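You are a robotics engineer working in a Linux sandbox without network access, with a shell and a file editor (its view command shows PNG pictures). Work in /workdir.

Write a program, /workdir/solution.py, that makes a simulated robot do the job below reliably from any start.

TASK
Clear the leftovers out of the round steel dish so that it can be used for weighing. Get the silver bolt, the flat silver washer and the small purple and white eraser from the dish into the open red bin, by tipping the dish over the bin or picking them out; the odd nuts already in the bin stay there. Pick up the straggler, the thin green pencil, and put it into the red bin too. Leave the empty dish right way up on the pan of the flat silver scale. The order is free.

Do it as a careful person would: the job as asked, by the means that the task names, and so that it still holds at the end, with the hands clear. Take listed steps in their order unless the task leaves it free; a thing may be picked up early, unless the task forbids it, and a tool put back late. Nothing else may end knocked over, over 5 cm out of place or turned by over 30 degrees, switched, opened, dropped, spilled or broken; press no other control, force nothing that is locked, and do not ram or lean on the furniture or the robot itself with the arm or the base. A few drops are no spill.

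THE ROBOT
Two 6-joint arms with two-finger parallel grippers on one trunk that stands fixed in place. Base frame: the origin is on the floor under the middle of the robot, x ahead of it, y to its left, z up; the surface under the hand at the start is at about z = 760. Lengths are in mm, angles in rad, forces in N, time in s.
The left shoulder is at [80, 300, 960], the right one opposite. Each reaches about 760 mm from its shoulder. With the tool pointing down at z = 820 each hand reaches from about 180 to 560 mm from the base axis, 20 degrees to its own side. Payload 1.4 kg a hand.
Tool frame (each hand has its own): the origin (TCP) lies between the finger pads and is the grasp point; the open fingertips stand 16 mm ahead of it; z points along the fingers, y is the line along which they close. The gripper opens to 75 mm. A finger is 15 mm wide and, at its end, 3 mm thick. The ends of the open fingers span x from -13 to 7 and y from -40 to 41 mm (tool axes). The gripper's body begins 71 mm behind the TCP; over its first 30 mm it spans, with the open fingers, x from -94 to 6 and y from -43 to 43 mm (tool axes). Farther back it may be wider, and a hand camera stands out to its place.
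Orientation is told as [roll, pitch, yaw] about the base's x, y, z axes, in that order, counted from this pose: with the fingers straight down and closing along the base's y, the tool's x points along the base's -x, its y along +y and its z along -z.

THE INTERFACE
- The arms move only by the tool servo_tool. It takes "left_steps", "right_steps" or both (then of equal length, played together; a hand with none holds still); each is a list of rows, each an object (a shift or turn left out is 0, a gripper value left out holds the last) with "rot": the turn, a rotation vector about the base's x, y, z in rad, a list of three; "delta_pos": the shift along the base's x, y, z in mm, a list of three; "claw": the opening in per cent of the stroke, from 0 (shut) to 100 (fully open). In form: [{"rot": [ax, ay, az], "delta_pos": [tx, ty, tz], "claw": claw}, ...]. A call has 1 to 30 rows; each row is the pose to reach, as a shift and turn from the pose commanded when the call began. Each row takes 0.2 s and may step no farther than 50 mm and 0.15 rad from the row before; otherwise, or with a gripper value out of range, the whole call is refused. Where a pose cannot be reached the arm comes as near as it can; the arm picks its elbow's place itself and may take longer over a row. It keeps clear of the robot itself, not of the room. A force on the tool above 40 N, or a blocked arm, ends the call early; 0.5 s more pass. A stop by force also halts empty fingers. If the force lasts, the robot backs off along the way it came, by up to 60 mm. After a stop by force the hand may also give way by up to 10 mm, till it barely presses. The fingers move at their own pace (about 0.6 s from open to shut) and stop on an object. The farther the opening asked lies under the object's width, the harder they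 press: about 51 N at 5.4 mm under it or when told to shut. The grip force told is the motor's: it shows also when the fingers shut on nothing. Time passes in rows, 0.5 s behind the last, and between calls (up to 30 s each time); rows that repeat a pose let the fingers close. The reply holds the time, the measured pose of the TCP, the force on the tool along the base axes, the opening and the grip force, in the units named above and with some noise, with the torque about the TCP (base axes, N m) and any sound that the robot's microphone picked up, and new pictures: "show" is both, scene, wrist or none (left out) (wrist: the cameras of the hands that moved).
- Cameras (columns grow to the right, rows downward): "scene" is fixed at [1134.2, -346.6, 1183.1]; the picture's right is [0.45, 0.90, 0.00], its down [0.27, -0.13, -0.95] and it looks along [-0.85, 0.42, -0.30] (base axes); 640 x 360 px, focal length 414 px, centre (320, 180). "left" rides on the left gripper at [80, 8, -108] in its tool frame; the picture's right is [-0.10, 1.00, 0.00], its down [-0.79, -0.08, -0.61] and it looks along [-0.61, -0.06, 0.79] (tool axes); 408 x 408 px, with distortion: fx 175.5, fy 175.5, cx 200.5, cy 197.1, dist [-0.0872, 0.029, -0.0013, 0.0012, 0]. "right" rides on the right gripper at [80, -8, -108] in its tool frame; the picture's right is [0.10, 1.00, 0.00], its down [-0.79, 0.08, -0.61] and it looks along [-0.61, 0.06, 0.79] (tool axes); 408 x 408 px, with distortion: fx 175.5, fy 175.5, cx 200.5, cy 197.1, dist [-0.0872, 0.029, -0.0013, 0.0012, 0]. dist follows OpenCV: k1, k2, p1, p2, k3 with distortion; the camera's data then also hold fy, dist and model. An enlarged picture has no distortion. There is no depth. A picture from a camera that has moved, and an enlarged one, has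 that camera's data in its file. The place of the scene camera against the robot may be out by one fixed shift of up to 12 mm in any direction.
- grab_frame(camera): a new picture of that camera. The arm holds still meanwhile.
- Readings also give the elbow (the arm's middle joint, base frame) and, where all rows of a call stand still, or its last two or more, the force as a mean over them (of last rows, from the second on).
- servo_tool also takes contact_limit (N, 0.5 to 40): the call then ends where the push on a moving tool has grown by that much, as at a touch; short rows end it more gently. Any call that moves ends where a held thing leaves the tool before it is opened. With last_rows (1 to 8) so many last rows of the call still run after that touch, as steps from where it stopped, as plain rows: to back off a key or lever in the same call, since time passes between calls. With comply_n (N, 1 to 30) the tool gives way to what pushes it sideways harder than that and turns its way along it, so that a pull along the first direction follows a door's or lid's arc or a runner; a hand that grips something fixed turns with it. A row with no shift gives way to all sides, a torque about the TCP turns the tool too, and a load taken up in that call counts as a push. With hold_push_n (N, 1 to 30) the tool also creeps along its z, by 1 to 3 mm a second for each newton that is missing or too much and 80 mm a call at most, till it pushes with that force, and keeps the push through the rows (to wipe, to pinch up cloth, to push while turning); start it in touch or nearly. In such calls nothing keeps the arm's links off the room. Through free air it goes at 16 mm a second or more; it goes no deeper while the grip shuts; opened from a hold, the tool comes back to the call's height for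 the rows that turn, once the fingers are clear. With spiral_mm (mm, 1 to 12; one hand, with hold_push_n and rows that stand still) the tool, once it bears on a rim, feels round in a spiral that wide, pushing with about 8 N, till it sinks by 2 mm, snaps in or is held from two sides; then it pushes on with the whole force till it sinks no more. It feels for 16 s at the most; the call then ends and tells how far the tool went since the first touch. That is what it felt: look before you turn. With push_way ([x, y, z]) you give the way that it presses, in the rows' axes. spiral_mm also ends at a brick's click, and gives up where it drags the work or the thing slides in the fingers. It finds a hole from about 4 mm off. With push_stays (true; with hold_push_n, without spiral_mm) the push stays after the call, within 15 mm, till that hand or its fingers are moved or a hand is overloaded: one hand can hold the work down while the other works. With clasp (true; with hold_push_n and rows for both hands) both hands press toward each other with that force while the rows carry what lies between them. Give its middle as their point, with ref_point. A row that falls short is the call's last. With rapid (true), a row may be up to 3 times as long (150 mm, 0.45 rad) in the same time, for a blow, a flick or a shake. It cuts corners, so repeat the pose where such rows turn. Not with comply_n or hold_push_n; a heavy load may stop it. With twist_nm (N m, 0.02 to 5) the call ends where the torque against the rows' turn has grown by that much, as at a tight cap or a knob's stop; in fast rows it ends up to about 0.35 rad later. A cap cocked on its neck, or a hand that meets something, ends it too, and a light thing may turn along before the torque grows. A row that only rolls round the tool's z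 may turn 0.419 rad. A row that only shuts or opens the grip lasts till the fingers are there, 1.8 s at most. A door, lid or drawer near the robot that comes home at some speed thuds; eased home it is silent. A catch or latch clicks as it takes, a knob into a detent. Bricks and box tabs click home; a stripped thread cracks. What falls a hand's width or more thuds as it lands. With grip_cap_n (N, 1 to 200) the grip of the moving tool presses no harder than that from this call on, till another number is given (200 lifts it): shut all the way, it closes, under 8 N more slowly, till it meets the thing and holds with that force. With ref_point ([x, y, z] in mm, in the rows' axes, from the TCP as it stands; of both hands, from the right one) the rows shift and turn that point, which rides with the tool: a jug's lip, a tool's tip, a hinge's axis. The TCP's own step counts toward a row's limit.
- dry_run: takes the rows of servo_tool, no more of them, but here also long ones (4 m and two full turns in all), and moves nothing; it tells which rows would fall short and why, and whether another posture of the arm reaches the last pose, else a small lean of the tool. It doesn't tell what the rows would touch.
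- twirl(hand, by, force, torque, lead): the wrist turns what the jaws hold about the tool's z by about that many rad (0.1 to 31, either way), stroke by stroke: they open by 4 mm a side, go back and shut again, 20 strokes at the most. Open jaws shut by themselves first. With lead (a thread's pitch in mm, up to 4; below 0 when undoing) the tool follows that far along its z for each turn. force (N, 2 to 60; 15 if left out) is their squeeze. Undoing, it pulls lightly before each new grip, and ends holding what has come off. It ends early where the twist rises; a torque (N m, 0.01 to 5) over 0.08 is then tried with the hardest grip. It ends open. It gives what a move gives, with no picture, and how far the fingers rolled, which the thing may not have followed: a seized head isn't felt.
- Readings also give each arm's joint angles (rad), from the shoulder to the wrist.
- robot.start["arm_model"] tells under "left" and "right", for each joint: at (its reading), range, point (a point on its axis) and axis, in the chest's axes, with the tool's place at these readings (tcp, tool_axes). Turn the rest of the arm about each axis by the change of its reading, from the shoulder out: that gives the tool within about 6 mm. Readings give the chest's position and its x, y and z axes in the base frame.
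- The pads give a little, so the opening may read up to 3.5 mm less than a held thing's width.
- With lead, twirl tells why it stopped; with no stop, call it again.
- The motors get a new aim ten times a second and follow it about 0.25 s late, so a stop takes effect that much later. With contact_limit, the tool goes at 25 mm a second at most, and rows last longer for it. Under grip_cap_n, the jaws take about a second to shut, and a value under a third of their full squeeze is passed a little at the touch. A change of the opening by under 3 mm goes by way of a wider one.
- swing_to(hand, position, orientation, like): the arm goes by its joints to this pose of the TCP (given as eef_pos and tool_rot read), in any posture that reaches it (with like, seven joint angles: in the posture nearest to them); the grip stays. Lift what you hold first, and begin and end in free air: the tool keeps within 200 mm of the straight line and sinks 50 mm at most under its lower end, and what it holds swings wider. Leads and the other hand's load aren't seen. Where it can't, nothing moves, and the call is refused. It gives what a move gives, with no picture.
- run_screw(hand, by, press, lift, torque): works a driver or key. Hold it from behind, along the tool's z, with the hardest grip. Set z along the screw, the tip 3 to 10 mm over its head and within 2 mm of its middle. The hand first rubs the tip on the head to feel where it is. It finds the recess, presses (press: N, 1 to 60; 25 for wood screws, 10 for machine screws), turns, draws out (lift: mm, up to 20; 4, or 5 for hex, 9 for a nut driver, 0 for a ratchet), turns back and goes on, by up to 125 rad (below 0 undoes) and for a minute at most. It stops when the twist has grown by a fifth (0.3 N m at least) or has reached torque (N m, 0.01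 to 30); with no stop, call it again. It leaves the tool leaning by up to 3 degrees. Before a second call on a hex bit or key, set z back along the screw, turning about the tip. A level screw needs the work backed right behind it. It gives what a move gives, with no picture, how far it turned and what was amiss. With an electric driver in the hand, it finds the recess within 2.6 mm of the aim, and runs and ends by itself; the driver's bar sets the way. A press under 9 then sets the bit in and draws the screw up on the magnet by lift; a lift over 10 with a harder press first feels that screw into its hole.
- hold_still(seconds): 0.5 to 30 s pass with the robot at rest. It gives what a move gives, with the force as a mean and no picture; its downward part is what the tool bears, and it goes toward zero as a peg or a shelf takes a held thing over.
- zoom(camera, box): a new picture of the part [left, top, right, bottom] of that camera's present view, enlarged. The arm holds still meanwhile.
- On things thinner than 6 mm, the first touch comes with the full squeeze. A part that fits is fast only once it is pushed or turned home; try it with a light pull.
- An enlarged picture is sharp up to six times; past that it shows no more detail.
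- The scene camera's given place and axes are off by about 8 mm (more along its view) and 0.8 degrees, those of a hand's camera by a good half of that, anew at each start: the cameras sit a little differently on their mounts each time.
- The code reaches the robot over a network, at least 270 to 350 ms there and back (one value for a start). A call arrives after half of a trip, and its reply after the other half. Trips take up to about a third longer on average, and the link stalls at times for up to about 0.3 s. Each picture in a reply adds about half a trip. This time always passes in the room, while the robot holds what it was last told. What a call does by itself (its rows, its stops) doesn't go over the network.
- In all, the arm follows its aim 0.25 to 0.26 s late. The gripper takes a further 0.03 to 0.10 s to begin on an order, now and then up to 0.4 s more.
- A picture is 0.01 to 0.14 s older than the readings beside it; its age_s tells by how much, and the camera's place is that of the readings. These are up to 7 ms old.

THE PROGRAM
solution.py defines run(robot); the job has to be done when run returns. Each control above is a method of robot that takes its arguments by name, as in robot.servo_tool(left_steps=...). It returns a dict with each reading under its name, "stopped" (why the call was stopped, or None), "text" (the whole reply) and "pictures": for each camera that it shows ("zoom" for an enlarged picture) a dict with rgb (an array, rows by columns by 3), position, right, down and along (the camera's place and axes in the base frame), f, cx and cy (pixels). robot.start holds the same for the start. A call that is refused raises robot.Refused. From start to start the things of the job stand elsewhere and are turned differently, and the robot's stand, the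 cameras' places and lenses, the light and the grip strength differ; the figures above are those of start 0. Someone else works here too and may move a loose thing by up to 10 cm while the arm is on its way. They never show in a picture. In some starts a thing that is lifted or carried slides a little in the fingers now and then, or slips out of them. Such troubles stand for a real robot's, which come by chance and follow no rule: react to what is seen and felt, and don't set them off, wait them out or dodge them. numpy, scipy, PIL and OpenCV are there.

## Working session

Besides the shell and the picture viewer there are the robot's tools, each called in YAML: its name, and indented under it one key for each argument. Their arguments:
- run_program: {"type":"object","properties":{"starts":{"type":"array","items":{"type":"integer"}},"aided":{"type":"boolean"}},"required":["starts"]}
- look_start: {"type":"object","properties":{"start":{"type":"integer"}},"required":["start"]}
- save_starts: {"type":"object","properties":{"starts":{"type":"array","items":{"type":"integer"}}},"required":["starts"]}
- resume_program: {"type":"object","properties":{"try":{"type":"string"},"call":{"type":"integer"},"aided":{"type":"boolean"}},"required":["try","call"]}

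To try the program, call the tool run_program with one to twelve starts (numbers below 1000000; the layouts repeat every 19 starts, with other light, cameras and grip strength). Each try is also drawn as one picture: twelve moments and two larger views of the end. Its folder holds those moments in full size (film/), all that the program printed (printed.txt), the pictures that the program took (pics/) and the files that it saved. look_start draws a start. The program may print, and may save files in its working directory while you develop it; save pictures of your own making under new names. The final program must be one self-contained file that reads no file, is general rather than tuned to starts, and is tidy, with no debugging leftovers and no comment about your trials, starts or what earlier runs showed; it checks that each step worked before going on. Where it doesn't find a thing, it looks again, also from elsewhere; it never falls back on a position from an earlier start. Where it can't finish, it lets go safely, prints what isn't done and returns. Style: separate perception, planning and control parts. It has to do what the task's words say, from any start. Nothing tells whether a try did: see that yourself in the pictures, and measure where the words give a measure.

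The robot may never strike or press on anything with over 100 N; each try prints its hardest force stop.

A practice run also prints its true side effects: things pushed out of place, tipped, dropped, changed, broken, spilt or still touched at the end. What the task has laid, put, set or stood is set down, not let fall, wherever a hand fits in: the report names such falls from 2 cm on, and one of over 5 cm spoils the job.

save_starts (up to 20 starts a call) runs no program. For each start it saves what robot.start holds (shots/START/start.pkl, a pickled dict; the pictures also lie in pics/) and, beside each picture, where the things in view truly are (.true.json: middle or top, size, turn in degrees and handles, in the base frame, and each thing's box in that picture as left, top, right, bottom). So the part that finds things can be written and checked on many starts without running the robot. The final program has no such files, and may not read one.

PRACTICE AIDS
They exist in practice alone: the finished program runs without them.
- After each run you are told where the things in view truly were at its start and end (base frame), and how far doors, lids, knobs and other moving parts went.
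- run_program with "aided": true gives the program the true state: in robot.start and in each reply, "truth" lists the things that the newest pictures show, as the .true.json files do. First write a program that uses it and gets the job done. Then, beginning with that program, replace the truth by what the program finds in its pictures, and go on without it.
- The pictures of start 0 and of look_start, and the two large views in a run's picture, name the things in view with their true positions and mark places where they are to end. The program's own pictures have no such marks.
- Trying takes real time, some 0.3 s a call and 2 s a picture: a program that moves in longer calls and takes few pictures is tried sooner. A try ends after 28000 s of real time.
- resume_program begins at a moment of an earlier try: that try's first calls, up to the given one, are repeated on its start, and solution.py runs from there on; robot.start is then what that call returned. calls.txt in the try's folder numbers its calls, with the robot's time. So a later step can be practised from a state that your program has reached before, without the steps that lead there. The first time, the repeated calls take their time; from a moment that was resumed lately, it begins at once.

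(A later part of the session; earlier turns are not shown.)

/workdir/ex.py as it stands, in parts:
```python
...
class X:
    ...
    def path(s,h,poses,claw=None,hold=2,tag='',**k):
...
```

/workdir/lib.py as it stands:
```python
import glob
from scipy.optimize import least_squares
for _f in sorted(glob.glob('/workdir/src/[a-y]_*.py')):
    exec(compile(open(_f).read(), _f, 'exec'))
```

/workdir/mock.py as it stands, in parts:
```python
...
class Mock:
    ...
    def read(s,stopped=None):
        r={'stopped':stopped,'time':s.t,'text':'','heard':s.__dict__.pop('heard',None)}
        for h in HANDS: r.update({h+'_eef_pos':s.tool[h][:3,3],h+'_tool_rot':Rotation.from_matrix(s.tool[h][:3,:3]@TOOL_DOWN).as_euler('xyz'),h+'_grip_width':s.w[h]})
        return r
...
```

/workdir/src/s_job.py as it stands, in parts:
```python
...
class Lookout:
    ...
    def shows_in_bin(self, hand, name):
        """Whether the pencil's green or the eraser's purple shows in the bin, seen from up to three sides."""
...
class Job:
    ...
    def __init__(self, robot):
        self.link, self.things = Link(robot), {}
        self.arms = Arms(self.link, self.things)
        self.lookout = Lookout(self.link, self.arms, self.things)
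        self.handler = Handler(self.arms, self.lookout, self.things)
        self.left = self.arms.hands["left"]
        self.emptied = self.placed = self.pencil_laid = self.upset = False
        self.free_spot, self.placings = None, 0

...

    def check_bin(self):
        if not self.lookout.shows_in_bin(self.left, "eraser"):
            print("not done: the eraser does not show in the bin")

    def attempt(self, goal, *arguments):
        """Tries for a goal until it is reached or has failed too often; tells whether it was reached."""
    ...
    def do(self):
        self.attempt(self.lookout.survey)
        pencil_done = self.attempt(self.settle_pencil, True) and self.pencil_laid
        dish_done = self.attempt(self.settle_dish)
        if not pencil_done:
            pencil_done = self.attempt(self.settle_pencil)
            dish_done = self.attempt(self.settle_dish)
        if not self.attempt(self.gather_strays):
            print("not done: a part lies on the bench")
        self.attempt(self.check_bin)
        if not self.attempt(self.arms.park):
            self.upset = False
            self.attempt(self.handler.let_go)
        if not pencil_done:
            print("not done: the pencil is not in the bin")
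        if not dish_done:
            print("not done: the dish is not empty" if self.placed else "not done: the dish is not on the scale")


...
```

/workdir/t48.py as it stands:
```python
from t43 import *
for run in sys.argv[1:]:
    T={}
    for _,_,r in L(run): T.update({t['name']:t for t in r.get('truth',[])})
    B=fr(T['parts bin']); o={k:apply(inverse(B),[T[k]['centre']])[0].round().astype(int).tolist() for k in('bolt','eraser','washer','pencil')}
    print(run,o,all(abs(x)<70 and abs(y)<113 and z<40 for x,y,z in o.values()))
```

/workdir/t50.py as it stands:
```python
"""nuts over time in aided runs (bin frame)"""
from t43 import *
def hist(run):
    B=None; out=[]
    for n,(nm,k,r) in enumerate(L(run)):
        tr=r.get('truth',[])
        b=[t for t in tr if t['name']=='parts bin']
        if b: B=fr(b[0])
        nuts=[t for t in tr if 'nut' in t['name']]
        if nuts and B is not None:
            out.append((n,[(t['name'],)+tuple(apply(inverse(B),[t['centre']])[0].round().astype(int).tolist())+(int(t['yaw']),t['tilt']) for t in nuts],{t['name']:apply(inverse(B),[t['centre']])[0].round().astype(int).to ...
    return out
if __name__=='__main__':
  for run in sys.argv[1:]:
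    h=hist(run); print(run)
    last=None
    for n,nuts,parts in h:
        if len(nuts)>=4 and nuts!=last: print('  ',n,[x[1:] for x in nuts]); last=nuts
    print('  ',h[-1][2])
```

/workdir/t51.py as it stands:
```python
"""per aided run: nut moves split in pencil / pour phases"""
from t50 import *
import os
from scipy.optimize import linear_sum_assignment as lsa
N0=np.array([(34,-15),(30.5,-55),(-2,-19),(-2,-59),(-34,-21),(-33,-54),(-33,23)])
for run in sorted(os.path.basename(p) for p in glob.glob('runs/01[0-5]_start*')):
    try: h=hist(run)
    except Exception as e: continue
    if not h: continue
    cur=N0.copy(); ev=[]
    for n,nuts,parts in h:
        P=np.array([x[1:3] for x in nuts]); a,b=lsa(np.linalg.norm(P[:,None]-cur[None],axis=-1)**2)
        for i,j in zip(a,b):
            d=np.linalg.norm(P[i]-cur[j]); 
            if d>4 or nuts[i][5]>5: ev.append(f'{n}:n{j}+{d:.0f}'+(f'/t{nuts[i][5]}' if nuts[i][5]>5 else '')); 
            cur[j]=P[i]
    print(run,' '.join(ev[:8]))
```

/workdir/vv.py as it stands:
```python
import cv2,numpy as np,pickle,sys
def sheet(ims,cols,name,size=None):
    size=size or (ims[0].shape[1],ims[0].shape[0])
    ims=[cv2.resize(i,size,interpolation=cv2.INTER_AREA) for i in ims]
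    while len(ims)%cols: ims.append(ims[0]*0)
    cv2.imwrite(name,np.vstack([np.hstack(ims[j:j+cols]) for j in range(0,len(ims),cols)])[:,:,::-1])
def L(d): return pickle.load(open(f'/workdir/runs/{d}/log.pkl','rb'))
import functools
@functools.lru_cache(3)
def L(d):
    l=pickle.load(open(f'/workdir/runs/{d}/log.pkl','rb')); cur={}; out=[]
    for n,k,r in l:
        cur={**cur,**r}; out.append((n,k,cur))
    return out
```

run_program:
  starts: [67,68,69,70,71,73,74,76,80,84]
  aided: true

```text
start 67: the program ran to its end; ended at 266 s after 106 calls; force stops 0; side effects: none; picture: runs/019_start67/film.png
truly, at the start (base frame, mm): bolt middle [605.0, 144.0, 783.0], turned -90.0 degrees; parts bin middle [601.0, 406.0, 822.0], turned 2.0 degrees; eraser middle [537.0, 144.0, 780.0], turned -90.0 degrees; washer middle [573.0, 144.0, 775.0], turned -90.0 degrees; pencil middle [472.0, -27.0, 764.0], turned -166.0 degrees; steel parts dish middle [570.0, 144.0, 781.0], turned -90.0 degrees; kitchen scale pan top [568.0, -156.0, 778.0], turned -90.0 degrees; kitchen scale tare button middle [464.0, -211.0, 779.0], slid to -0.0 (shut 0.0, open 2.0); kitchen scale middle [550.0, -156.0, 769.0], turned -90.0 degrees; marker pen middle [715.0, 284.0, 769.0], turned -82.0 degrees; marker pen middle [765.0, 274.0, 769.0], turned -94.0 degrees; upright button middle [758.0, -501.0, 814.0], slid to -0.0 (shut 0.0, open 4.0); board eraser middle [815.0, 259.0, 776.0], turned -78.0 degrees; run button middle [758.0, -552.0, 814.0], slid to -0.0 (shut 0.0, open 4.0)
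truly, at the end (base frame, mm): bolt middle [592.0, 485.0, 770.0], turned 16.0 degrees; parts bin middle [600.0, 406.0, 822.0], turned 2.0 degrees; eraser middle [553.0, 397.0, 779.0], turned -109.0 degrees; washer middle [583.0, 458.0, 765.0], turned 156.0 degrees; pencil middle [623.0, 398.0, 768.0], turned -100.0 degrees; steel parts dish middle [572.0, -144.0, 799.0], turned -175.0 degrees; kitchen scale pan top [568.0, -156.0, 778.0], turned -90.0 degrees; kitchen scale tare button middle [464.0, -211.0, 779.0], slid to -0.0 (shut 0.0, open 2.0); nut middle [567.0, 384.0, 768.0], turned 109.0 degrees
truly, parts that move: kitchen scale tare button slides from 0 (shut) to 2 (open) mm: -0 at the start, -0 to -0 on the way, -0 at the end; upright button slides from 0 (shut) to 4 (open) mm: -0 at the start, -0 to -0 on the way, -0 at the end; run button slides from 0 (shut) to 4 (open) mm: -0 at the start, -0 to -0 on the way, -0 at the end; rig speed dial turns from -50 (shut) to 50 (open) degrees: -50 at the start, -50 to -50 on the way, -50 at the end; rig power switch turns from 0 (shut) to 90 (open) degrees: 0 at the start, 0 to 0 on the way, 0 at the end; flywheel guard turns from 0 (shut) to 92 (open) degrees: -0 at the start, -0 to -0 on the way, -0 at the end; flywheel turns from 0 (shut) to 360 (open) degrees: 0 at the start, 0 to 0 on the way, 0 at the end; joint selector turns from -68 (shut) to 68 (open) degrees: -67.5 at the start, -67.5 to -67.5 on the way, -67.5 at the end

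start 68: the program ran to its end; ended at 254 s after 111 calls; force stops 0; side effects: none; picture: runs/019_start68/film.png
truly, at the start (base frame, mm): bolt middle [586.0, 110.0, 783.0], turned -90.0 degrees; parts bin middle [492.0, 376.0, 822.0], turned -158.0 degrees; eraser middle [518.0, 110.0, 780.0], turned -90.0 degrees; washer middle [554.0, 110.0, 775.0], turned -90.0 degrees; pencil middle [457.0, -25.0, 764.0], turned -177.0 degrees; steel parts dish middle [551.0, 110.0, 781.0], turned -90.0 degrees; kitchen scale pan top [549.0, -190.0, 778.0], turned -90.0 degrees; kitchen scale tare button middle [445.0, -245.0, 779.0], slid to -0.0 (shut 0.0, open 2.0); kitchen scale middle [531.0, -190.0, 769.0], turned -90.0 degrees; marker pen middle [696.0, 250.0, 769.0], turned -82.0 degrees; marker pen middle [746.0, 240.0, 769.0], turned -94.0 degrees; console power switch middle [779.0, -405.0, 821.0], turned to 0.0 degrees (shut 0.0, open 90.0); park button middle [708.0, -554.0, 814.0], slid to -0.0 (shut 0.0, open 4.0); board eraser middle [816.0, 225.0, 776.0], turned -78.0 degrees; jog minus button middle [765.0, -548.0, 814.0], slid to -0.0 (shut 0.0, open 4.0)
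truly, at the end (base frame, mm): bolt middle [562.0, 323.0, 771.0], turned -44.0 degrees; parts bin middle [492.0, 376.0, 822.0], turned -158.0 degrees; eraser middle [492.0, 274.0, 775.0], turned 3.0 degrees; pencil middle [489.0, 371.0, 772.0], turned 65.0 degrees; steel parts dish middle [552.0, -185.0, 799.0], turned 167.0 degrees; kitchen scale pan top [549.0, -190.0, 778.0], turned -90.0 degrees; nut middle [443.0, 415.0, 768.0], turned -20.0 degrees; nut middle [471.0, 431.0, 768.0], turned -16.0 degrees; nut middle [454.0, 377.0, 768.0], turned -21.0 degrees; nut middle [486.0, 395.0, 768.0], turned -38.0 degrees; nut middle [503.0, 438.0, 768.0], turned -22.0 degrees; nut middle [516.0, 408.0, 768.0], turned -51.0 degrees; kitchen scale tare button middle [445.0, -245.0, 779.0], slid to -0.0 (shut 0.0, open 2.0); nut middle [531.0, 367.0, 768.0], turned -55.0 degrees
truly, parts that move: kitchen scale tare button slides from 0 (shut) to 2 (open) mm: -0 at the start, -0 to -0 on the way, -0 at the end; console power switch turns from 0 (shut) to 90 (open) degrees: 0 at the start, 0 to 0 on the way, 0 at the end; park button slides from 0 (shut) to 4 (open) mm: -0 at the start, -0 to -0 on the way, -0 at the end; jog minus button slides from 0 (shut) to 4 (open) mm: -0 at the start, -0 to -0 on the way, -0 at the end; rig speed dial turns from -50 (shut) to 50 (open) degrees: -50 at the start, -50 to -50 on the way, -50 at the end; servo button slides from 0 (shut) to 4 (open) mm: -0 at the start, -0 to -0 on the way, -0 at the end; joint selector turns from -68 (shut) to 68 (open) degrees: -67.5 at the start, -67.5 to -67.5 on the way, -67.5 at the end; upright button slides from 0 (shut) to 4 (open) mm: -0 at the start, -0 to -0 on the way, -0 at the end

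start 69: the program ran to its end; ended at 319 s after 130 calls; force stops 0; side effects: none; picture: runs/019_start69/film.png
truly, at the start (base frame, mm): bolt middle [555.0, 111.0, 783.0], turned -90.0 degrees; parts bin middle [445.0, 364.0, 822.0], turned 30.0 degrees; eraser middle [487.0, 111.0, 780.0], turned -90.0 degrees; washer middle [523.0, 111.0, 775.0], turned -90.0 degrees; pencil middle [589.0, -2.0, 764.0], turned 168.0 degrees; steel parts dish middle [520.0, 111.0, 781.0], turned -90.0 degrees; kitchen scale pan top [518.0, -189.0, 778.0], turned -90.0 degrees; kitchen scale tare button middle [414.0, -244.0, 779.0], slid to -0.0 (shut 0.0, open 2.0); kitchen scale middle [500.0, -189.0, 769.0], turned -90.0 degrees; upright button middle [708.0, -501.0, 814.0], slid to -0.0 (shut 0.0, open 4.0); marker pen middle [665.0, 251.0, 769.0], turned -82.0 degrees; run button middle [708.0, -552.0, 814.0], slid to -0.0 (shut 0.0, open 4.0); marker pen middle [715.0, 241.0, 769.0], turned -94.0 degrees; square peg middle [815.0, -214.0, 797.0], turned -85.0 degrees; park button middle [708.0, -604.0, 814.0], slid to -0.0 (shut 0.0, open 4.0); joint selector middle [775.0, -528.0, 821.0], turned to -67.5 degrees (shut -68.0, open 68.0)
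truly, at the end (base frame, mm): bolt middle [379.0, 415.0, 769.0], turned 61.0 degrees; parts bin middle [444.0, 364.0, 822.0], turned 30.0 degrees; eraser middle [449.0, 445.0, 770.0], turned 113.0 degrees; washer middle [406.0, 415.0, 765.0], turned -33.0 degrees; pencil middle [462.0, 379.0, 768.0], turned -67.0 degrees; steel parts dish middle [529.0, -172.0, 799.0], turned 169.0 degrees; kitchen scale pan top [518.0, -189.0, 778.0], turned -90.0 degrees; nut middle [404.0, 367.0, 768.0], turned 133.0 degrees; nut middle [425.0, 329.0, 768.0], turned 137.0 degrees; nut middle [453.0, 347.0, 768.0], turned 151.0 degrees; nut middle [482.0, 368.0, 768.0], turned 168.0 degrees; nut middle [443.0, 301.0, 768.0], turned 167.0 degrees; nut middle [472.0, 313.0, 768.0], turned 173.0 degrees; kitchen scale tare button middle [414.0, -244.0, 779.0], slid to -0.0 (shut 0.0, open 2.0); nut middle [498.0, 333.0, 768.0], turned 168.0 degrees
truly, parts that move: kitchen scale tare button slides from 0 (shut) to 2 (open) mm: -0 at the start, -0 to -0 on the way, -0 at the end; upright button slides from 0 (shut) to 4 (open) mm: -0 at the start, -0 to -0 on the way, -0 at the end; run button slides from 0 (shut) to 4 (open) mm: -0 at the start, -0 to -0 on the way, -0 at the end; park button slides from 0 (shut) to 4 (open) mm: -0 at the start, -0 to -0 on the way, -0 at the end; joint selector turns from -68 (shut) to 68 (open) degrees: -67.5 at the start, -67.5 to -67.5 on the way, -67.5 at the end; rig speed dial turns from -50 (shut) to 50 (open) degrees: -50 at the start, -50 to -50 on the way, -50 at the end; servo button slides from 0 (shut) to 4 (open) mm: -0 at the start, -0 to -0 on the way, -0 at the end; console power switch turns from 0 (shut) to 90 (open) degrees: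 0 at the start, 0 to 0 on the way, 0 at the end

start 70: the program ran to its end; ended at 269 s after 110 calls; force stops 0; side effects: none; picture: runs/019_start70/film.png
truly, at the start (base frame, mm): bolt middle [505.0, 115.0, 783.0], turned -90.0 degrees; parts bin middle [459.0, 378.0, 822.0], turned 171.0 degrees; eraser middle [437.0, 115.0, 780.0], turned -90.0 degrees; washer middle [473.0, 115.0, 775.0], turned -90.0 degrees; pencil middle [357.0, -24.0, 764.0], turned -32.0 degrees; steel parts dish middle [470.0, 115.0, 781.0], turned -90.0 degrees; kitchen scale pan top [468.0, -185.0, 778.0], turned -90.0 degrees; kitchen scale tare button middle [364.0, -240.0, 779.0], slid to -0.0 (shut 0.0, open 2.0); nut middle [488.0, 350.0, 768.0], turned -86.0 degrees; nut middle [464.0, 397.0, 768.0], turned -69.0 degrees; kitchen scale middle [450.0, -185.0, 769.0], turned -90.0 degrees; nut middle [470.0, 436.0, 768.0], turned -47.0 degrees; nut middle [500.0, 426.0, 768.0], turned -53.0 degrees; marker pen middle [615.0, 255.0, 769.0], turned -82.0 degrees; marker pen middle [665.0, 245.0, 769.0], turned -94.0 degrees; board eraser middle [725.0, 230.0, 776.0], turned -78.0 degrees
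truly, at the end (base frame, mm): bolt middle [453.0, 373.0, 769.0], turned -24.0 degrees; parts bin middle [459.0, 378.0, 822.0], turned 171.0 degrees; eraser middle [452.0, 305.0, 770.0], turned -154.0 degrees; pencil middle [527.0, 390.0, 768.0], turned -99.0 degrees; steel parts dish middle [473.0, -186.0, 799.0], turned 142.0 degrees; kitchen scale pan top [468.0, -185.0, 778.0], turned -90.0 degrees; nut middle [469.0, 435.0, 768.0], turned -45.0 degrees; nut middle [464.0, 397.0, 768.0], turned -69.0 degrees; kitchen scale tare button middle [364.0, -240.0, 779.0], slid to -0.0 (shut 0.0, open 2.0); nut middle [501.0, 426.0, 768.0], turned -53.0 degrees; nut middle [496.0, 393.0, 768.0], turned -82.0 degrees; nut middle [488.0, 350.0, 768.0], turned -86.0 degrees; kitchen scale middle [450.0, -185.0, 769.0], turned -90.0 degrees
truly, parts that move: kitchen scale tare button slides from 0 (shut) to 2 (open) mm: -0 at the start, -0 to -0 on the way, -0 at the end; run button slides from 0 (shut) to 4 (open) mm: -0 at the start, -0 to -0 on the way, -0 at the end; joint selector turns from -68 (shut) to 68 (open) degrees: -67.5 at the start, -67.5 to -67.5 on the way, -67.5 at the end; park button slides from 0 (shut) to 4 (open) mm: -0 at the start, -0 to -0 on the way, -0 at the end; servo button slides from 0 (shut) to 4 (open) mm: -0 at the start, -0 to -0 on the way, -0 at the end; console power switch turns from 0 (shut) to 90 (open) degrees: 0 at the start, 0 to 0 on the way, 0 at the end
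setback: the pencil has moved

start 71: the program ran to its end; ended at 393 s after 168 calls; force stops 0; side effects: none; picture: runs/019_start71/film.png
truly, at the start (base frame, mm): bolt middle [555.0, 92.0, 783.0], turned -90.0 degrees; parts bin middle [477.0, 434.0, 822.0], turned 166.0 degrees; eraser middle [487.0, 92.0, 780.0], turned -90.0 degrees; washer middle [523.0, 92.0, 775.0], turned -90.0 degrees; pencil middle [444.0, -33.0, 764.0], turned -13.0 degrees; steel parts dish middle [520.0, 92.0, 781.0], turned -90.0 degrees; kitchen scale pan top [518.0, -208.0, 778.0], turned -90.0 degrees; kitchen scale tare button middle [414.0, -263.0, 779.0], slid to -0.0 (shut 0.0, open 2.0); kitchen scale middle [500.0, -208.0, 769.0], turned -90.0 degrees; marker pen middle [665.0, 232.0, 769.0], turned -82.0 degrees; square peg middle [815.0, -233.0, 797.0], turned -85.0 degrees; marker pen middle [715.0, 222.0, 769.0], turned -94.0 degrees; park button middle [708.0, -604.0, 814.0], slid to -0.0 (shut 0.0, open 4.0)
truly, at the end (base frame, mm): bolt middle [489.0, 366.0, 771.0], turned 133.0 degrees; parts bin middle [475.0, 434.0, 822.0], turned 165.0 degrees; eraser middle [450.0, 345.0, 770.0], turned -29.0 degrees; washer middle [476.0, 398.0, 765.0], turned 163.0 degrees; pencil middle [481.0, 440.0, 775.0], turned 69.0 degrees; steel parts dish middle [522.0, -203.0, 799.0], turned -153.0 degrees; kitchen scale pan top [518.0, -208.0, 778.0], turned -90.0 degrees; nut middle [447.0, 457.0, 768.0], turned -57.0 degrees; nut middle [460.0, 495.0, 768.0], turned -57.0 degrees; nut middle [482.0, 453.0, 768.0], turned -74.0 degrees; nut middle [492.0, 491.0, 768.0], turned -52.0 degrees; nut middle [502.0, 404.0, 768.0], turned -92.0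 degrees; kitchen scale tare button middle [414.0, -263.0, 779.0], slid to -0.0 (shut 0.0, open 2.0); nut middle [514.0, 445.0, 768.0], turned -88.0 degrees; nut middle [522.0, 478.0, 768.0], turned -58.0 degrees
truly, parts that move: kitchen scale tare button slides from 0 (shut) to 2 (open) mm: -0 at the start, -0 to -0 on the way, -0 at the end; park button slides from 0 (shut) to 4 (open) mm: -0 at the start, -0 to -0 on the way, -0 at the end; servo button slides from 0 (shut) to 4 (open) mm: -0 at the start, -0 to -0 on the way, -0 at the end; rig speed dial turns from -50 (shut) to 50 (open) degrees: -50 at the start, -50 to -50 on the way, -50 at the end; rig power switch turns from 0 (shut) to 90 (open) degrees: 0 at the start, 0 to 0 on the way, 0 at the end; upright button slides from 0 (shut) to 4 (open) mm: -0 at the start, -0 to -0 on the way, -0 at the end; console power switch turns from 0 (shut) to 90 (open) degrees: 0 at the start, 0 to 0 on the way, 0 at the end; joint selector turns from -68 (shut) to 68 (open) degrees: -67.5 at the start, -67.5 to -67.5 on the way, -67.5 at the end

start 73: the program ran to its end; ended at 276 s after 109 calls; force stops 0; side effects: none; picture: runs/019_start73/film.png
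truly, at the start (base frame, mm): bolt middle [555.0, 164.0, 783.0], turned -90.0 degrees; parts bin middle [484.0, 479.0, 822.0], turned 147.0 degrees; eraser middle [487.0, 164.0, 780.0], turned -90.0 degrees; washer middle [523.0, 164.0, 775.0], turned -90.0 degrees; pencil middle [550.0, 42.0, 764.0], turned 6.0 degrees; steel parts dish middle [520.0, 164.0, 781.0], turned -90.0 degrees; kitchen scale pan top [518.0, -136.0, 778.0], turned -90.0 degrees; kitchen scale tare button middle [414.0, -191.0, 779.0], slid to -0.0 (shut 0.0, open 2.0); kitchen scale middle [500.0, -136.0, 769.0], turned -90.0 degrees; nut middle [524.0, 478.0, 768.0], turned -106.0 degrees; nut middle [496.0, 495.0, 768.0], turned -93.0 degrees; nut middle [463.0, 510.0, 768.0], turned -75.0 degrees; nut middle [541.0, 506.0, 768.0], turned -76.0 degrees; nut middle [517.0, 527.0, 768.0], turned -70.0 degrees; nut middle [488.0, 542.0, 768.0], turned -75.0 degrees; marker pen middle [665.0, 304.0, 769.0], turned -82.0 degrees
truly, at the end (base frame, mm): bolt middle [482.0, 452.0, 769.0], turned -113.0 degrees; parts bin middle [484.0, 478.0, 822.0], turned 147.0 degrees; eraser middle [458.0, 486.0, 770.0], turned -157.0 degrees; washer middle [464.0, 409.0, 765.0], turned -37.0 degrees; pencil middle [475.0, 485.0, 779.0], turned 60.0 degrees; steel parts dish middle [526.0, -139.0, 799.0], turned -91.0 degrees; kitchen scale pan top [518.0, -136.0, 778.0], turned -90.0 degrees; nut middle [463.0, 510.0, 768.0], turned -75.0 degrees; nut middle [487.0, 541.0, 768.0], turned -75.0 degrees; nut middle [499.0, 441.0, 768.0], turned -110.0 degrees; nut middle [508.0, 498.0, 768.0], turned -85.0 degrees; nut middle [517.0, 527.0, 768.0], turned -70.0 degrees; nut middle [524.0, 477.0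, 768.0], turned -106.0 degrees; nut middle [541.0, 506.0, 768.0], turned -76.0 degrees; kitchen scale tare button middle [414.0, -191.0, 779.0], slid to -0.0 (shut 0.0, open 2.0)
truly, parts that move: kitchen scale tare button slides from 0 (shut) to 2 (open) mm: -0 at the start, -0 to -0 on the way, -0 at the end; rig speed dial turns from -50 (shut) to 50 (open) degrees: -50 at the start, -50 to -50 on the way, -50 at the end; rig power switch turns from 0 (shut) to 90 (open) degrees: 0 at the start, 0 to 0 on the way, 0 at the end; flywheel guard turns from 0 (shut) to 92 (open) degrees: -0 at the start, -0 to -0 on the way, -0 at the end; flywheel turns from 0 (shut) to 360 (open) degrees: 0 at the start, 0 to 0 on the way, 0 at the end; upright button slides from 0 (shut) to 4 (open) mm: -0 at the start, -0 to -0 on the way, -0 at the end; console power switch turns from 0 (shut) to 90 (open) degrees: 0 at the start, 0 to 0 on the way, 0 at the end; run button slides from 0 (shut) to 4 (open) mm: -0 at the start, -0 to -0 on the way, -0 at the end

start 74: the program ran to its end; ended at 348 s after 146 calls; force stops 0; side effects: none; picture: runs/019_start74/film.png
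truly, at the start (base frame, mm): bolt middle [549.0, 10.0, 783.0], turned -90.0 degrees; parts bin middle [416.0, 260.0, 822.0], turned 34.0 degrees; eraser middle [481.0, 10.0, 780.0], turned -90.0 degrees; washer middle [517.0, 10.0, 775.0], turned -90.0 degrees; pencil middle [509.0, -108.0, 764.0], turned 166.0 degrees; steel parts dish middle [514.0, 10.0, 781.0], turned -90.0 degrees; kitchen scale pan top [512.0, -290.0, 778.0], turned -90.0 degrees; kitchen scale tare button middle [408.0, -345.0, 779.0], slid to -0.0 (shut 0.0, open 2.0); nut middle [376.0, 260.0, 768.0], turned 137.0 degrees; nut middle [453.0, 267.0, 768.0], turned 172.0 degrees; nut middle [426.0, 243.0, 768.0], turned 155.0 degrees; nut middle [399.0, 224.0, 768.0], turned 141.0 degrees; kitchen scale middle [494.0, -290.0, 769.0], turned -90.0 degrees; nut middle [472.0, 233.0, 768.0], turned 172.0 degrees; nut middle [448.0, 211.0, 768.0], turned 177.0 degrees; nut middle [419.0, 197.0, 768.0], turned 171.0 degrees
truly, at the end (base frame, mm): bolt middle [405.0, 339.0, 770.0], turned -8.0 degrees; parts bin middle [416.0, 260.0, 822.0], turned 34.0 degrees; eraser middle [447.0, 289.0, 775.0], turned 130.0 degrees; pencil middle [417.0, 261.0, 775.0], turned 126.0 degrees; steel parts dish middle [513.0, -291.0, 799.0], turned 175.0 degrees; kitchen scale pan top [512.0, -290.0, 778.0], turned -90.0 degrees; kitchen scale tare button middle [408.0, -345.0, 779.0], slid to -0.0 (shut 0.0, open 2.0); nut middle [453.0, 266.0, 768.0], turned 171.0 degrees; kitchen scale middle [494.0, -290.0, 769.0], turned -90.0 degrees; nut middle [472.0, 233.0, 768.0], turned 172.0 degrees
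truly, parts that move: kitchen scale tare button slides from 0 (shut) to 2 (open) mm: -0 at the start, -0 to -0 on the way, -0 at the end; upright button slides from 0 (shut) to 4 (open) mm: -0 at the start, -0 to -0 on the way, -0 at the end; rig speed dial turns from -50 (shut) to 50 (open) degrees: -50 at the start, -50 to -50 on the way, -50 at the end; run button slides from 0 (shut) to 4 (open) mm: -0 at the start, -0 to -0 on the way, -0 at the end; joint selector turns from -68 (shut) to 68 (open) degrees: -67.5 at the start, -67.5 to -67.5 on the way, -67.5 at the end; park button slides from 0 (shut) to 4 (open) mm: -0 at the start, -0 to -0 on the way, -0 at the end; jog minus button slides from 0 (shut) to 4 (open) mm: -0 at the start, -0 to -0 on the way, -0 at the end; servo button slides from 0 (shut) to 4 (open) mm: -0 at the start, -0 to -0 on the way, -0 at the end

start 76: the program ran to its end; ended at 259 s after 112 calls; force stops 0; side effects: none; picture: runs/019_start76/film.png
truly, at the start (base frame, mm): bolt middle [555.0, 126.0, 783.0], turned -90.0 degrees; parts bin middle [475.0, 352.0, 822.0], turned -147.0 degrees; eraser middle [487.0, 126.0, 780.0], turned -90.0 degrees; washer middle [523.0, 126.0, 775.0], turned -90.0 degrees; pencil middle [509.0, -26.0, 764.0], turned 16.0 degrees; steel parts dish middle [520.0, 126.0, 781.0], turned -90.0 degrees; kitchen scale pan top [518.0, -174.0, 778.0], turned -90.0 degrees; kitchen scale tare button middle [414.0, -229.0, 779.0], slid to -0.0 (shut 0.0, open 2.0); kitchen scale middle [500.0, -174.0, 769.0], turned -90.0 degrees; marker pen middle [665.0, 266.0, 769.0], turned -82.0 degrees; run button middle [708.0, -552.0, 814.0], slid to -0.0 (shut 0.0, open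 4.0); marker pen middle [715.0, 256.0, 769.0], turned -94.0 degrees; square peg middle [815.0, -199.0, 797.0], turned -85.0 degrees; park button middle [708.0, -604.0, 814.0], slid to -0.0 (shut 0.0, open 4.0); joint selector middle [775.0, -528.0, 821.0], turned to -67.5 degrees (shut -68.0, open 68.0)
truly, at the end (base frame, mm): bolt middle [496.0, 375.0, 771.0], turned 39.0 degrees; parts bin middle [476.0, 352.0, 822.0], turned -147.0 degrees; eraser middle [526.0, 280.0, 770.0], turned -146.0 degrees; washer middle [476.0, 283.0, 765.0], turned -3.0 degrees; pencil middle [443.0, 352.0, 768.0], turned -80.0 degrees; steel parts dish middle [515.0, -168.0, 799.0], turned -171.0 degrees; nut middle [420.0, 381.0, 768.0], turned -9.0 degrees; nut middle [447.0, 402.0, 768.0], turned -7.0 degrees; nut middle [432.0, 343.0, 768.0], turned -1.0 degrees; nut middle [474.0, 415.0, 768.0], turned -10.0 degrees; nut middle [462.0, 373.0, 768.0], turned -9.0 degrees; nut middle [490.0, 391.0, 768.0], turned -38.0 degrees; kitchen scale tare button middle [414.0, -229.0, 779.0], slid to -0.0 (shut 0.0, open 2.0); nut middle [516.0, 352.0, 768.0], turned -44.0 degrees
truly, parts that move: kitchen scale tare button slides from 0 (shut) to 2 (open) mm: -0 at the start, -0 to -0 on the way, -0 at the end; run button slides from 0 (shut) to 4 (open) mm: -0 at the start, -0 to -0 on the way, -0 at the end; park button slides from 0 (shut) to 4 (open) mm: -0 at the start, -0 to -0 on the way, -0 at the end; joint selector turns from -68 (shut) to 68 (open) degrees: -67.5 at the start, -67.5 to -67.5 on the way, -67.5 at the end; rig speed dial turns from -50 (shut) to 50 (open) degrees: -50 at the start, -50 to -50 on the way, -50 at the end; console power switch turns from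 0 (shut) to 90 (open) degrees: 0 at the start, 0 to 0 on the way, 0 at the end; servo button slides from 0 (shut) to 4 (open) mm: -0 at the start, -0 to -0 on the way, -0 at the end; upright button slides from 0 (shut) to 4 (open) mm: -0 at the start, -0 to -0 on the way, -0 at the end

start 80: the program ran to its end; ended at 231 s after 95 calls; force stops 0; side effects: none; picture: runs/019_start80/film.png
truly, at the start (base frame, mm): bolt middle [505.0, 228.0, 783.0], turned -90.0 degrees; parts bin middle [411.0, 496.0, 822.0], turned 122.0 degrees; eraser middle [437.0, 228.0, 780.0], turned -90.0 degrees; washer middle [473.0, 228.0, 775.0], turned -90.0 degrees; pencil middle [411.0, 75.0, 764.0], turned 29.0 degrees; steel parts dish middle [470.0, 228.0, 781.0], turned -90.0 degrees; kitchen scale pan top [468.0, -72.0, 778.0], turned -90.0 degrees; nut middle [409.0, 456.0, 768.0], turned -135.0 degrees; kitchen scale tare button middle [364.0, -127.0, 779.0], slid to -0.0 (shut 0.0, open 2.0); nut middle [447.0, 478.0, 768.0], turned -131.0 degrees; nut middle [428.0, 505.0, 768.0], turned -118.0 degrees; nut middle [474.0, 496.0, 768.0], turned -102.0 degrees; marker pen middle [615.0, 368.0, 769.0], turned -82.0 degrees; kitchen scale middle [450.0, -72.0, 769.0], turned -90.0 degrees; nut middle [406.0, 533.0, 768.0], turned -101.0 degrees; nut middle [462.0, 526.0, 768.0], turned -96.0 degrees
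truly, at the end (base frame, mm): bolt middle [422.0, 451.0, 777.0], turned 35.0 degrees; parts bin middle [411.0, 496.0, 822.0], turned 122.0 degrees; eraser middle [356.0, 479.0, 770.0], turned 48.0 degrees; washer middle [376.0, 466.0, 765.0], turned 79.0 degrees; pencil middle [429.0, 513.0, 775.0], turned 58.0 degrees; steel parts dish middle [469.0, -76.0, 799.0], turned -117.0 degrees; nut middle [406.0, 533.0, 768.0], turned -101.0 degrees; nut middle [416.0, 448.0, 768.0], turned -144.0 degrees; nut middle [428.0, 505.0, 768.0], turned -118.0 degrees; nut middle [441.0, 551.0, 768.0], turned -100.0 degrees; nut middle [448.0, 479.0, 768.0], turned -128.0 degrees; nut middle [462.0, 526.0, 768.0], turned -96.0 degrees; nut middle [474.0, 496.0, 768.0], turned -102.0 degrees
truly, parts that move: kitchen scale tare button slides from 0 (shut) to 2 (open) mm: -0 at the start, -0 to -0 on the way, -0 at the end; servo button slides from 0 (shut) to 4 (open) mm: -0 at the start, -0 to -0 on the way, -0 at the end; upright button slides from 0 (shut) to 4 (open) mm: -0 at the start, -0 to -0 on the way, -0 at the end; rig speed dial turns from -50 (shut) to 50 (open) degrees: -50 at the start, -50 to -50 on the way, -50 at the end; rig power switch turns from 0 (shut) to 90 (open) degrees: 0 at the start, 0 to 0 on the way, 0 at the end; console power switch turns from 0 (shut) to 90 (open) degrees: 0 at the start, 0 to 0 on the way, 0 at the end

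start 84: the program ran to its end; ended at 369 s after 153 calls; force stops 0; side effects: none; picture: runs/019_start84/film.png
truly, at the start (base frame, mm): bolt middle [571.0, 60.0, 783.0], turned -90.0 degrees; parts bin middle [501.0, 291.0, 822.0], turned -147.0 degrees; eraser middle [503.0, 60.0, 780.0], turned -90.0 degrees; washer middle [539.0, 60.0, 775.0], turned -90.0 degrees; pencil middle [628.0, -86.0, 764.0], turned -8.0 degrees; steel parts dish middle [536.0, 60.0, 781.0], turned -90.0 degrees; kitchen scale pan top [534.0, -240.0, 778.0], turned -90.0 degrees; kitchen scale tare button middle [430.0, -295.0, 779.0], slid to -0.0 (shut 0.0, open 2.0); nut middle [470.0, 341.0, 768.0], turned -4.0 degrees; nut middle [492.0, 308.0, 768.0], turned -26.0 degrees; nut middle [499.0, 354.0, 768.0], turned -10.0 degrees; nut middle [518.0, 327.0, 768.0], turned -40.0 degrees; kitchen scale middle [516.0, -240.0, 769.0], turned -90.0 degrees; nut middle [541.0, 290.0, 768.0], turned -44.0 degrees; marker pen middle [681.0, 200.0, 769.0], turned -82.0 degrees; marker pen middle [731.0, 190.0, 769.0], turned -94.0 degrees
truly, at the end (base frame, mm): bolt middle [513.0, 231.0, 771.0], turned -67.0 degrees; parts bin middle [501.0, 289.0, 822.0], turned -147.0 degrees; eraser middle [578.0, 234.0, 770.0], turned -128.0 degrees; washer middle [494.0, 232.0, 765.0], turned -18.0 degrees; pencil middle [503.0, 286.0, 774.0], turned -57.0 degrees; steel parts dish middle [537.0, -241.0, 799.0], turned -163.0 degrees; kitchen scale pan top [534.0, -240.0, 778.0], turned -90.0 degrees; nut middle [445.0, 318.0, 768.0], turned -9.0 degrees; kitchen scale tare button middle [430.0, -295.0, 779.0], slid to -0.0 (shut 0.0, open 2.0); nut middle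 [470.0, 340.0, 768.0], turned -4.0 degrees; nut middle [499.0, 353.0, 768.0], turned -10.0 degrees; nut middle [464.0, 284.0, 768.0], turned -9.0 degrees; nut middle [491.0, 307.0, 768.0], turned -27.0 degrees; nut middle [518.0, 326.0, 768.0], turned -40.0 degrees; nut middle [541.0, 289.0, 768.0], turned -44.0 degrees; kitchen scale middle [516.0, -240.0, 769.0], turned -90.0 degrees
truly, parts that move: kitchen scale tare button slides from 0 (shut) to 2 (open) mm: -0 at the start, -0 to -0 on the way, -0 at the end; servo button slides from 0 (shut) to 4 (open) mm: -0 at the start, -0 to -0 on the way, -0 at the end; upright button slides from 0 (shut) to 4 (open) mm: -0 at the start, -0 to -0 on the way, -0 at the end; run button slides from 0 (shut) to 4 (open) mm: -0 at the start, -0 to -0 on the way, -0 at the end; console power switch turns from 0 (shut) to 90 (open) degrees: 0 at the start, 0 to 0 on the way, 0 at the end; joint selector turns from -68 (shut) to 68 (open) degrees: -67.5 at the start, -67.5 to -67.5 on the way, -67.5 at the end; park button slides from 0 (shut) to 4 (open) mm: -0 at the start, -0 to -0 on the way, -0 at the end; jog minus button slides from 0 (shut) to 4 (open) mm: -0 at the start, -0 to -0 on the way, -0 at the end
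```

```bash
cd /workdir; for r in runs/019_*; do echo -n "${r: -2} "; grep -h "laid" $r/out.txt | cut -c11-; done; sed -i "s/glob.glob('runs\/01\[0-5\]_start\*')/glob.glob(sys.argv[1])/" t51.py; python t51.py 'runs/019_*' | cut -c1-150; python t48.py $(cd runs; ls -d 019_*); grep -h "MOVED\|SETBACK\|heard" runs/019_start7[01]/out.txt | cut -c1-200
```

```text
67 laid lag [ 0.4 -0.1  0.7] binz 0.8 sag 1.4 believed centre [16. -7. 31.] low 27 top 35 TRUE centre [23. -9. 31.] low 24 top 38
68 laid lag [0.5 0.2 1.3] binz -1.0 sag -0.9 believed centre [-0.  0. 19.] low 15 top 23 TRUE centre [-6.  8. 17.] low 11 top 23
69 laid lag [ 1.  -0.2  0.2] binz 7.0 sag 6.4 believed centre [17. -8. 30.] low 26 top 34 TRUE centre [20.  5. 34.] low 28 top 40
70 laid lag [0.2 0.4 0.6] binz 2.1 sag 1.3 believed centre [-16.  -7.  19.] low 14 top 23 TRUE centre [-26.  -2.  20.] low 14 top 25
71 laid lag [1.5 0.2 1. ] binz 5.5 sag 6.0 believed centre [-1. -1. 33.] low 11 top 54 TRUE centre [-5. -5. 36.] low 15 top 58
73 laid lag [-0.3  0.3 -0.4] binz 1.3 sag 2.1 believed centre [ 0.  0. 31.] low 9 top 53 TRUE centre [-3. -2. 31.] low 8 top 54
74 laid lag [-1.5  0.1  0.6] binz 2.9 sag -1.9 believed centre [-1.  1. 32.] low 11 top 54 TRUE centre [-0. -2. 32.] low 11 top 52
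76 laid lag [-0.2  0.   0.7] binz -1.1 sag -1.0 believed centre [ 0. -0. 19.] low 15 top 23 TRUE centre [  3. -10.  18.] low 13 top 24
80 laid lag [ 0.  -0.1  0.6] binz 0.5 sag 8.1 believed centre [-0.  0. 19.] low 15 top 23 TRUE centre [-2. -8. 17.] low 11 top 23
84 laid lag [-1.1  0.5 -0.5] binz 10.2 sag 12.0 believed centre [ 1. -1. 30.] low 25 top 34 TRUE centre [ 1.  4. 30.] low 24 top 35
019_start67 
019_start68 
019_start69 
019_start70 69:n0+4
019_start71 
019_start73 65:n2+13
019_start74 
019_start76 58:n0+8 58:n2+6 58:n4+5
019_start80 94:n6+10
019_start84 
019_start67 {'bolt': [-5, 79, 10], 'eraser': [-47, -7, 19], 'washer': [-15, 53, 5], 'pencil': [23, -9, 8]} True
019_start68 {'bolt': [-45, 75, 11], 'eraser': [38, 95, 15], 'washer': [52, 71, 5], 'pencil': [5, 4, 12]} True
019_start69 {'bolt': [-31, 77, 9], 'eraser': [45, 68, 10], 'washer': [-7, 63, 5], 'pencil': [23, 4, 8]} True
019_start70 {'bolt': [5, 6, 9], 'eraser': [-5, 73, 10], 'washer': [52, -3, 5], 'pencil': [-65, -22, 8]} True
019_start71 {'bolt': [-31, 62, 11], 'eraser': [1, 92, 10], 'washer': [-10, 35, 5], 'pencil': [-4, -7, 15]} True
019_start73 {'bolt': [-12, 23, 9], 'eraser': [26, 7, 10], 'washer': [-21, 69, 5], 'pencil': [11, -1, 19]} True
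019_start74 {'bolt': [35, 72, 10], 'eraser': [42, 7, 15], 'washer': [-2, 79, 5], 'pencil': [1, 0, 15]} True
019_start76 {'bolt': [-29, -8, 11], 'eraser': [-3, 88, 10], 'washer': [38, 58, 5], 'pencil': [28, -18, 8]} True
019_start80 {'bolt': [-44, 15, 17], 'eraser': [15, 56, 10], 'washer': [-7, 46, 5], 'pencil': [5, -24, 15]} True
019_start84 {'bolt': [22, 55, 11], 'eraser': [-35, 88, 10], 'washer': [37, 44, 5], 'pencil': [0, 4, 14]} True
   !!! MOVED pencil[357, -24, 764] y-32.0 t0 pencil[438, -5, 764] y-33.0 t36
   !!! MOVED pencil[438, -5, 764] y-33.0 t36 pencil[451, -3, 764] y-34.0 t36
 13  45.9 SETBACK the pencil has moved
   !!! MOVED pencil[451, -3, 764] y-34.0 t36 pencil[448, -9, 764] y-33.0 t75
   !!! MOVED pencil[485, 376, 780] y-86.0 t64 pencil[484, 376, 774] y-89.0 t66
   !!! MOVED pencil[484, 376, 774] y-89.0 t66 pencil[518, 390, 768] y-93.0 t111
   !!! MOVED pencil[518, 390, 768] y-93.0 t111 pencil[527, 390, 768] y-99.0 t175
    41 107.0 heard: thud
    42 109.3 heard: thud, thud
   !!! MOVED s dish[505, 94, 781] y-111.0 t0 s dish[509, 99, 781] y-107.0 t0
   !!! MOVED pencil[444, -33, 764] y-13.0 t0 pencil[443, -39, 764] y-13.0 t38
   !!! MOVED pencil[523, 104, 764] y-1.0 t36 pencil[525, 96, 765] y-3.0 t38
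```

```bash
cd /workdir && python - <<'E'
from lib import *
from vv import *
ims=[]
for f in ['016_start103/pics/113','016_start103/pics/191','016_start103/pics/194','016_start103/pics/196','016_start103/pics/198','016_start102/pics/101']:
    im=cv2.imread(f'runs/{f}_left.png')[:,:,::-1][40:250,95:305].copy(); im=cv2.resize(im,None,fx=2,fy=2,interpolation=cv2.INTER_CUBIC); cv2.putText(im,f[9:12]+f[-4:],(3,14),0,.5,(255,255,0)); ims.append(im)
sheet(ims,3,'v/a.png')
E
```

```text
(no output)
```

View /workdir/v/a.png

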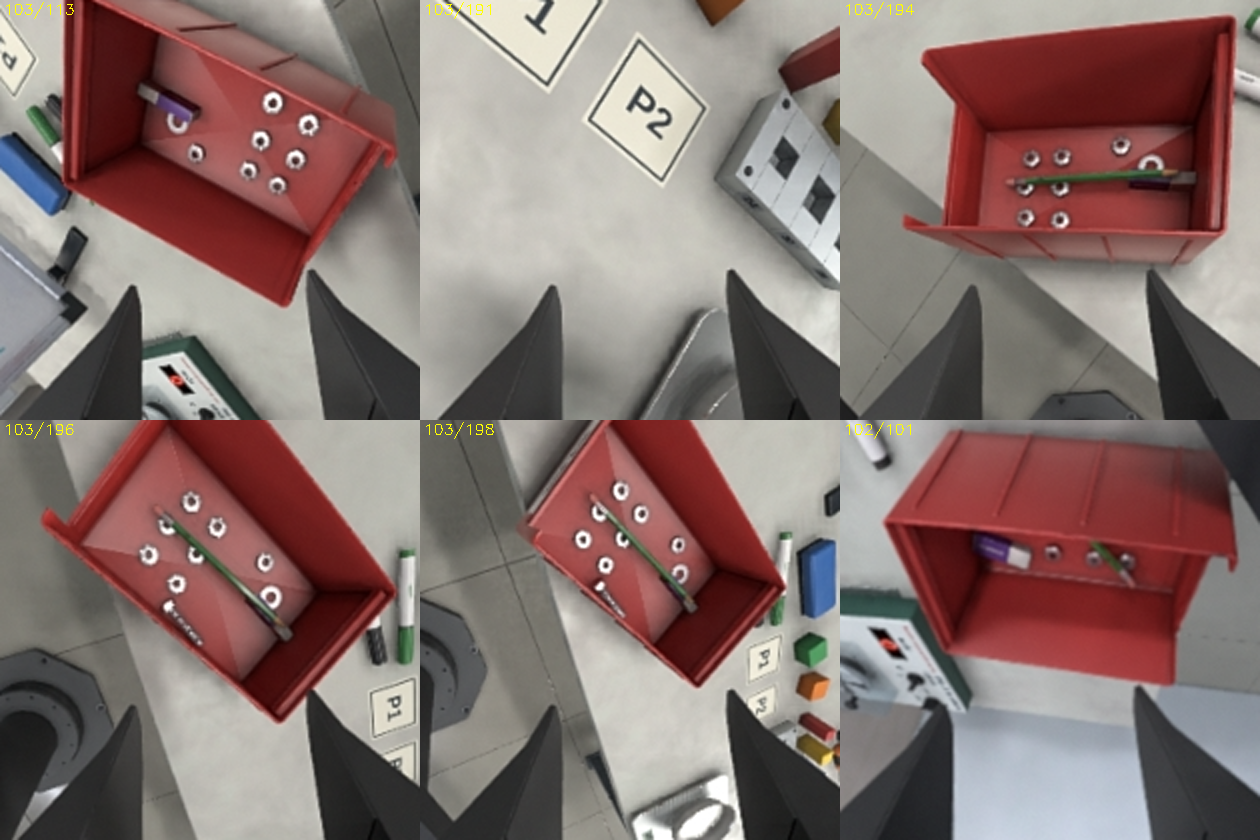

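```bash
cd /workdir && python - <<'E'
s=open('src/s_job.py').read()
s=s.replace('''    def check_bin(self):
        if not self.lookout.shows_in_bin(self.left, "eraser"):
            print("not done: the eraser does not show in the bin")
''','''    def check_bin(self):
        self.eraser_seen = self.eraser_seen or self.lookout.shows_in_bin(self.left, "eraser")
''')
s=s.replace("self.emptied = self.placed = self.pencil_laid = self.upset = False","self.emptied = self.placed = self.pencil_laid = self.eraser_seen = self.upset = False")
s=s.replace('''        if not pencil_done:
            pencil_done = self.attempt(self.settle_pencil)
''','''        if not pencil_done:
            self.attempt(self.check_bin)
            pencil_done = self.attempt(self.settle_pencil)
''')
s=s.replace('''        if not pencil_done:
            print("not done: the pencil''','''        if not self.eraser_seen:
            print("not done: the eraser does not show in the bin")
        if not pencil_done:
            print("not done: the pencil''')
open('src/s_job.py','w').write(s)
E
cat runs/016_start104/printed.txt; ls runs/016_start104/film; python - <<'E'
import glob,os
run='016_start104'
g=[l.split()[0]+'@'+l.split()[1] for l in open(f'/workdir/runs/{run}/calls.txt') if 'grab' in l]
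p=[os.path.basename(f)[:-4] for f in sorted(glob.glob(f'/workdir/runs/{run}/pics/*.png'))][3:]
print([f'{a}={b[:5]}' for a,b in zip(g,p)])
E
```

```text
setback: the dish slipped out
00_0s.png
01_27s.png
02_51s.png
03_65s.png
04_84s.png
05_106s.png
06_126s.png
07_158s.png
08_191s.png
09_215s.png
10_257s.png
11_286s.png
['5@10.5=006_s', '7@27.2=009_l', '9@32.1=011_l', '11@44.7=015_l', '13@47.2=017_l', '18@55.1=023_l', '21@62.3=027_l', '30@82.0=039_l', '32@84.5=042_l', '34@89.8=045_l', '36@96.5=048_l', '38@106.0=051_l', '41@111.7=054_l', '49@126.5=065_l', '54@138.8=071_l', '56@144.1=074_l', '58@150.6=076_l', '61@161.9=080_l', '63@166.2=082_l', '71@181.0=092_l', '73@186.5=094_l', '74@187.8=095_l', '76@190.9=098_l', '79@195.7=101_l', '80@197.2=102_l', '88@215.1=112_l', '91@225.3=115_l', '92@226.8=116_l', '101@249.9=127_r', '103@256.8=130_r', '105@261.2=132_r', '107@267.3=134_s', '110@276.0=137_l', '112@279.9=139_l']
```

View /workdir/runs/016_start104/film.png

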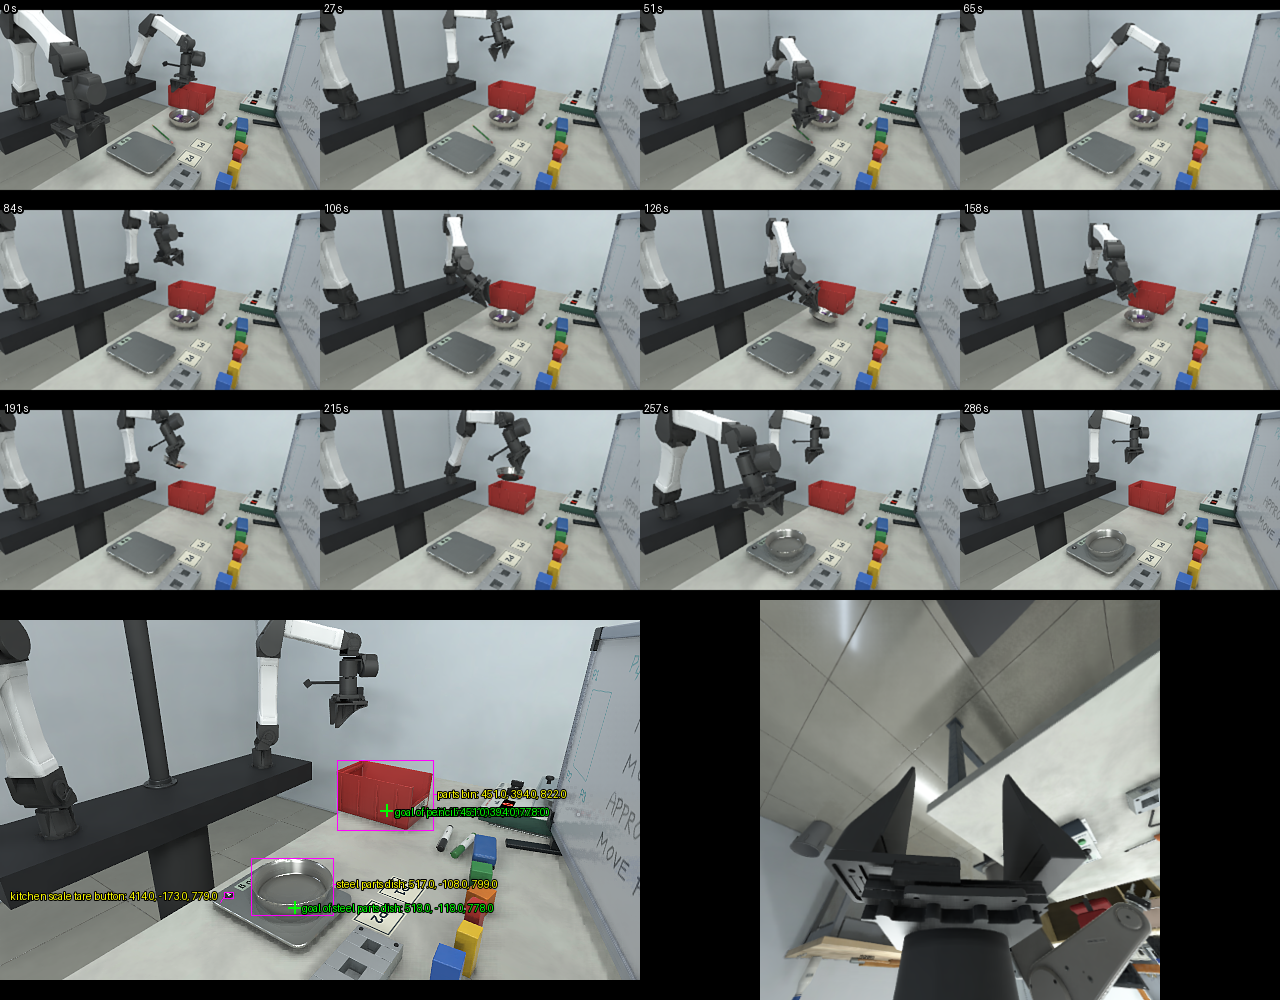

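```bash
cd /workdir && sed -n 42,56p runs/016_start104/calls.txt | tr '\n' ';'; python - <<'E'
from lib import *
from vv import *
ims=[]
for f in ['054','065','071','082','092','094']:
    im=cv2.imread(f'runs/016_start104/pics/{f}_left.png')[:,:,::-1][20:330].copy(); cv2.putText(im,f,(3,14),0,.5,(255,255,0)); ims.append(im)
sheet(ims,3,'v/a.png')
E
```

```text
42 115.1 s servo_tool;43 117.0 s servo_tool;44 118.8 s servo_tool;45 120.3 s servo_tool;46 121.7 s servo_tool;47 123.7 s servo_tool;48 126.2 s servo_tool;49 126.5 s grab_frame;50 130.1 s servo_tool;51 131.5 s servo_tool;52 133.6 s servo_tool;53 138.5 s servo_tool;54 138.8 s grab_frame;55 143.8 s servo_tool;56 144.1 s grab_frame;
```

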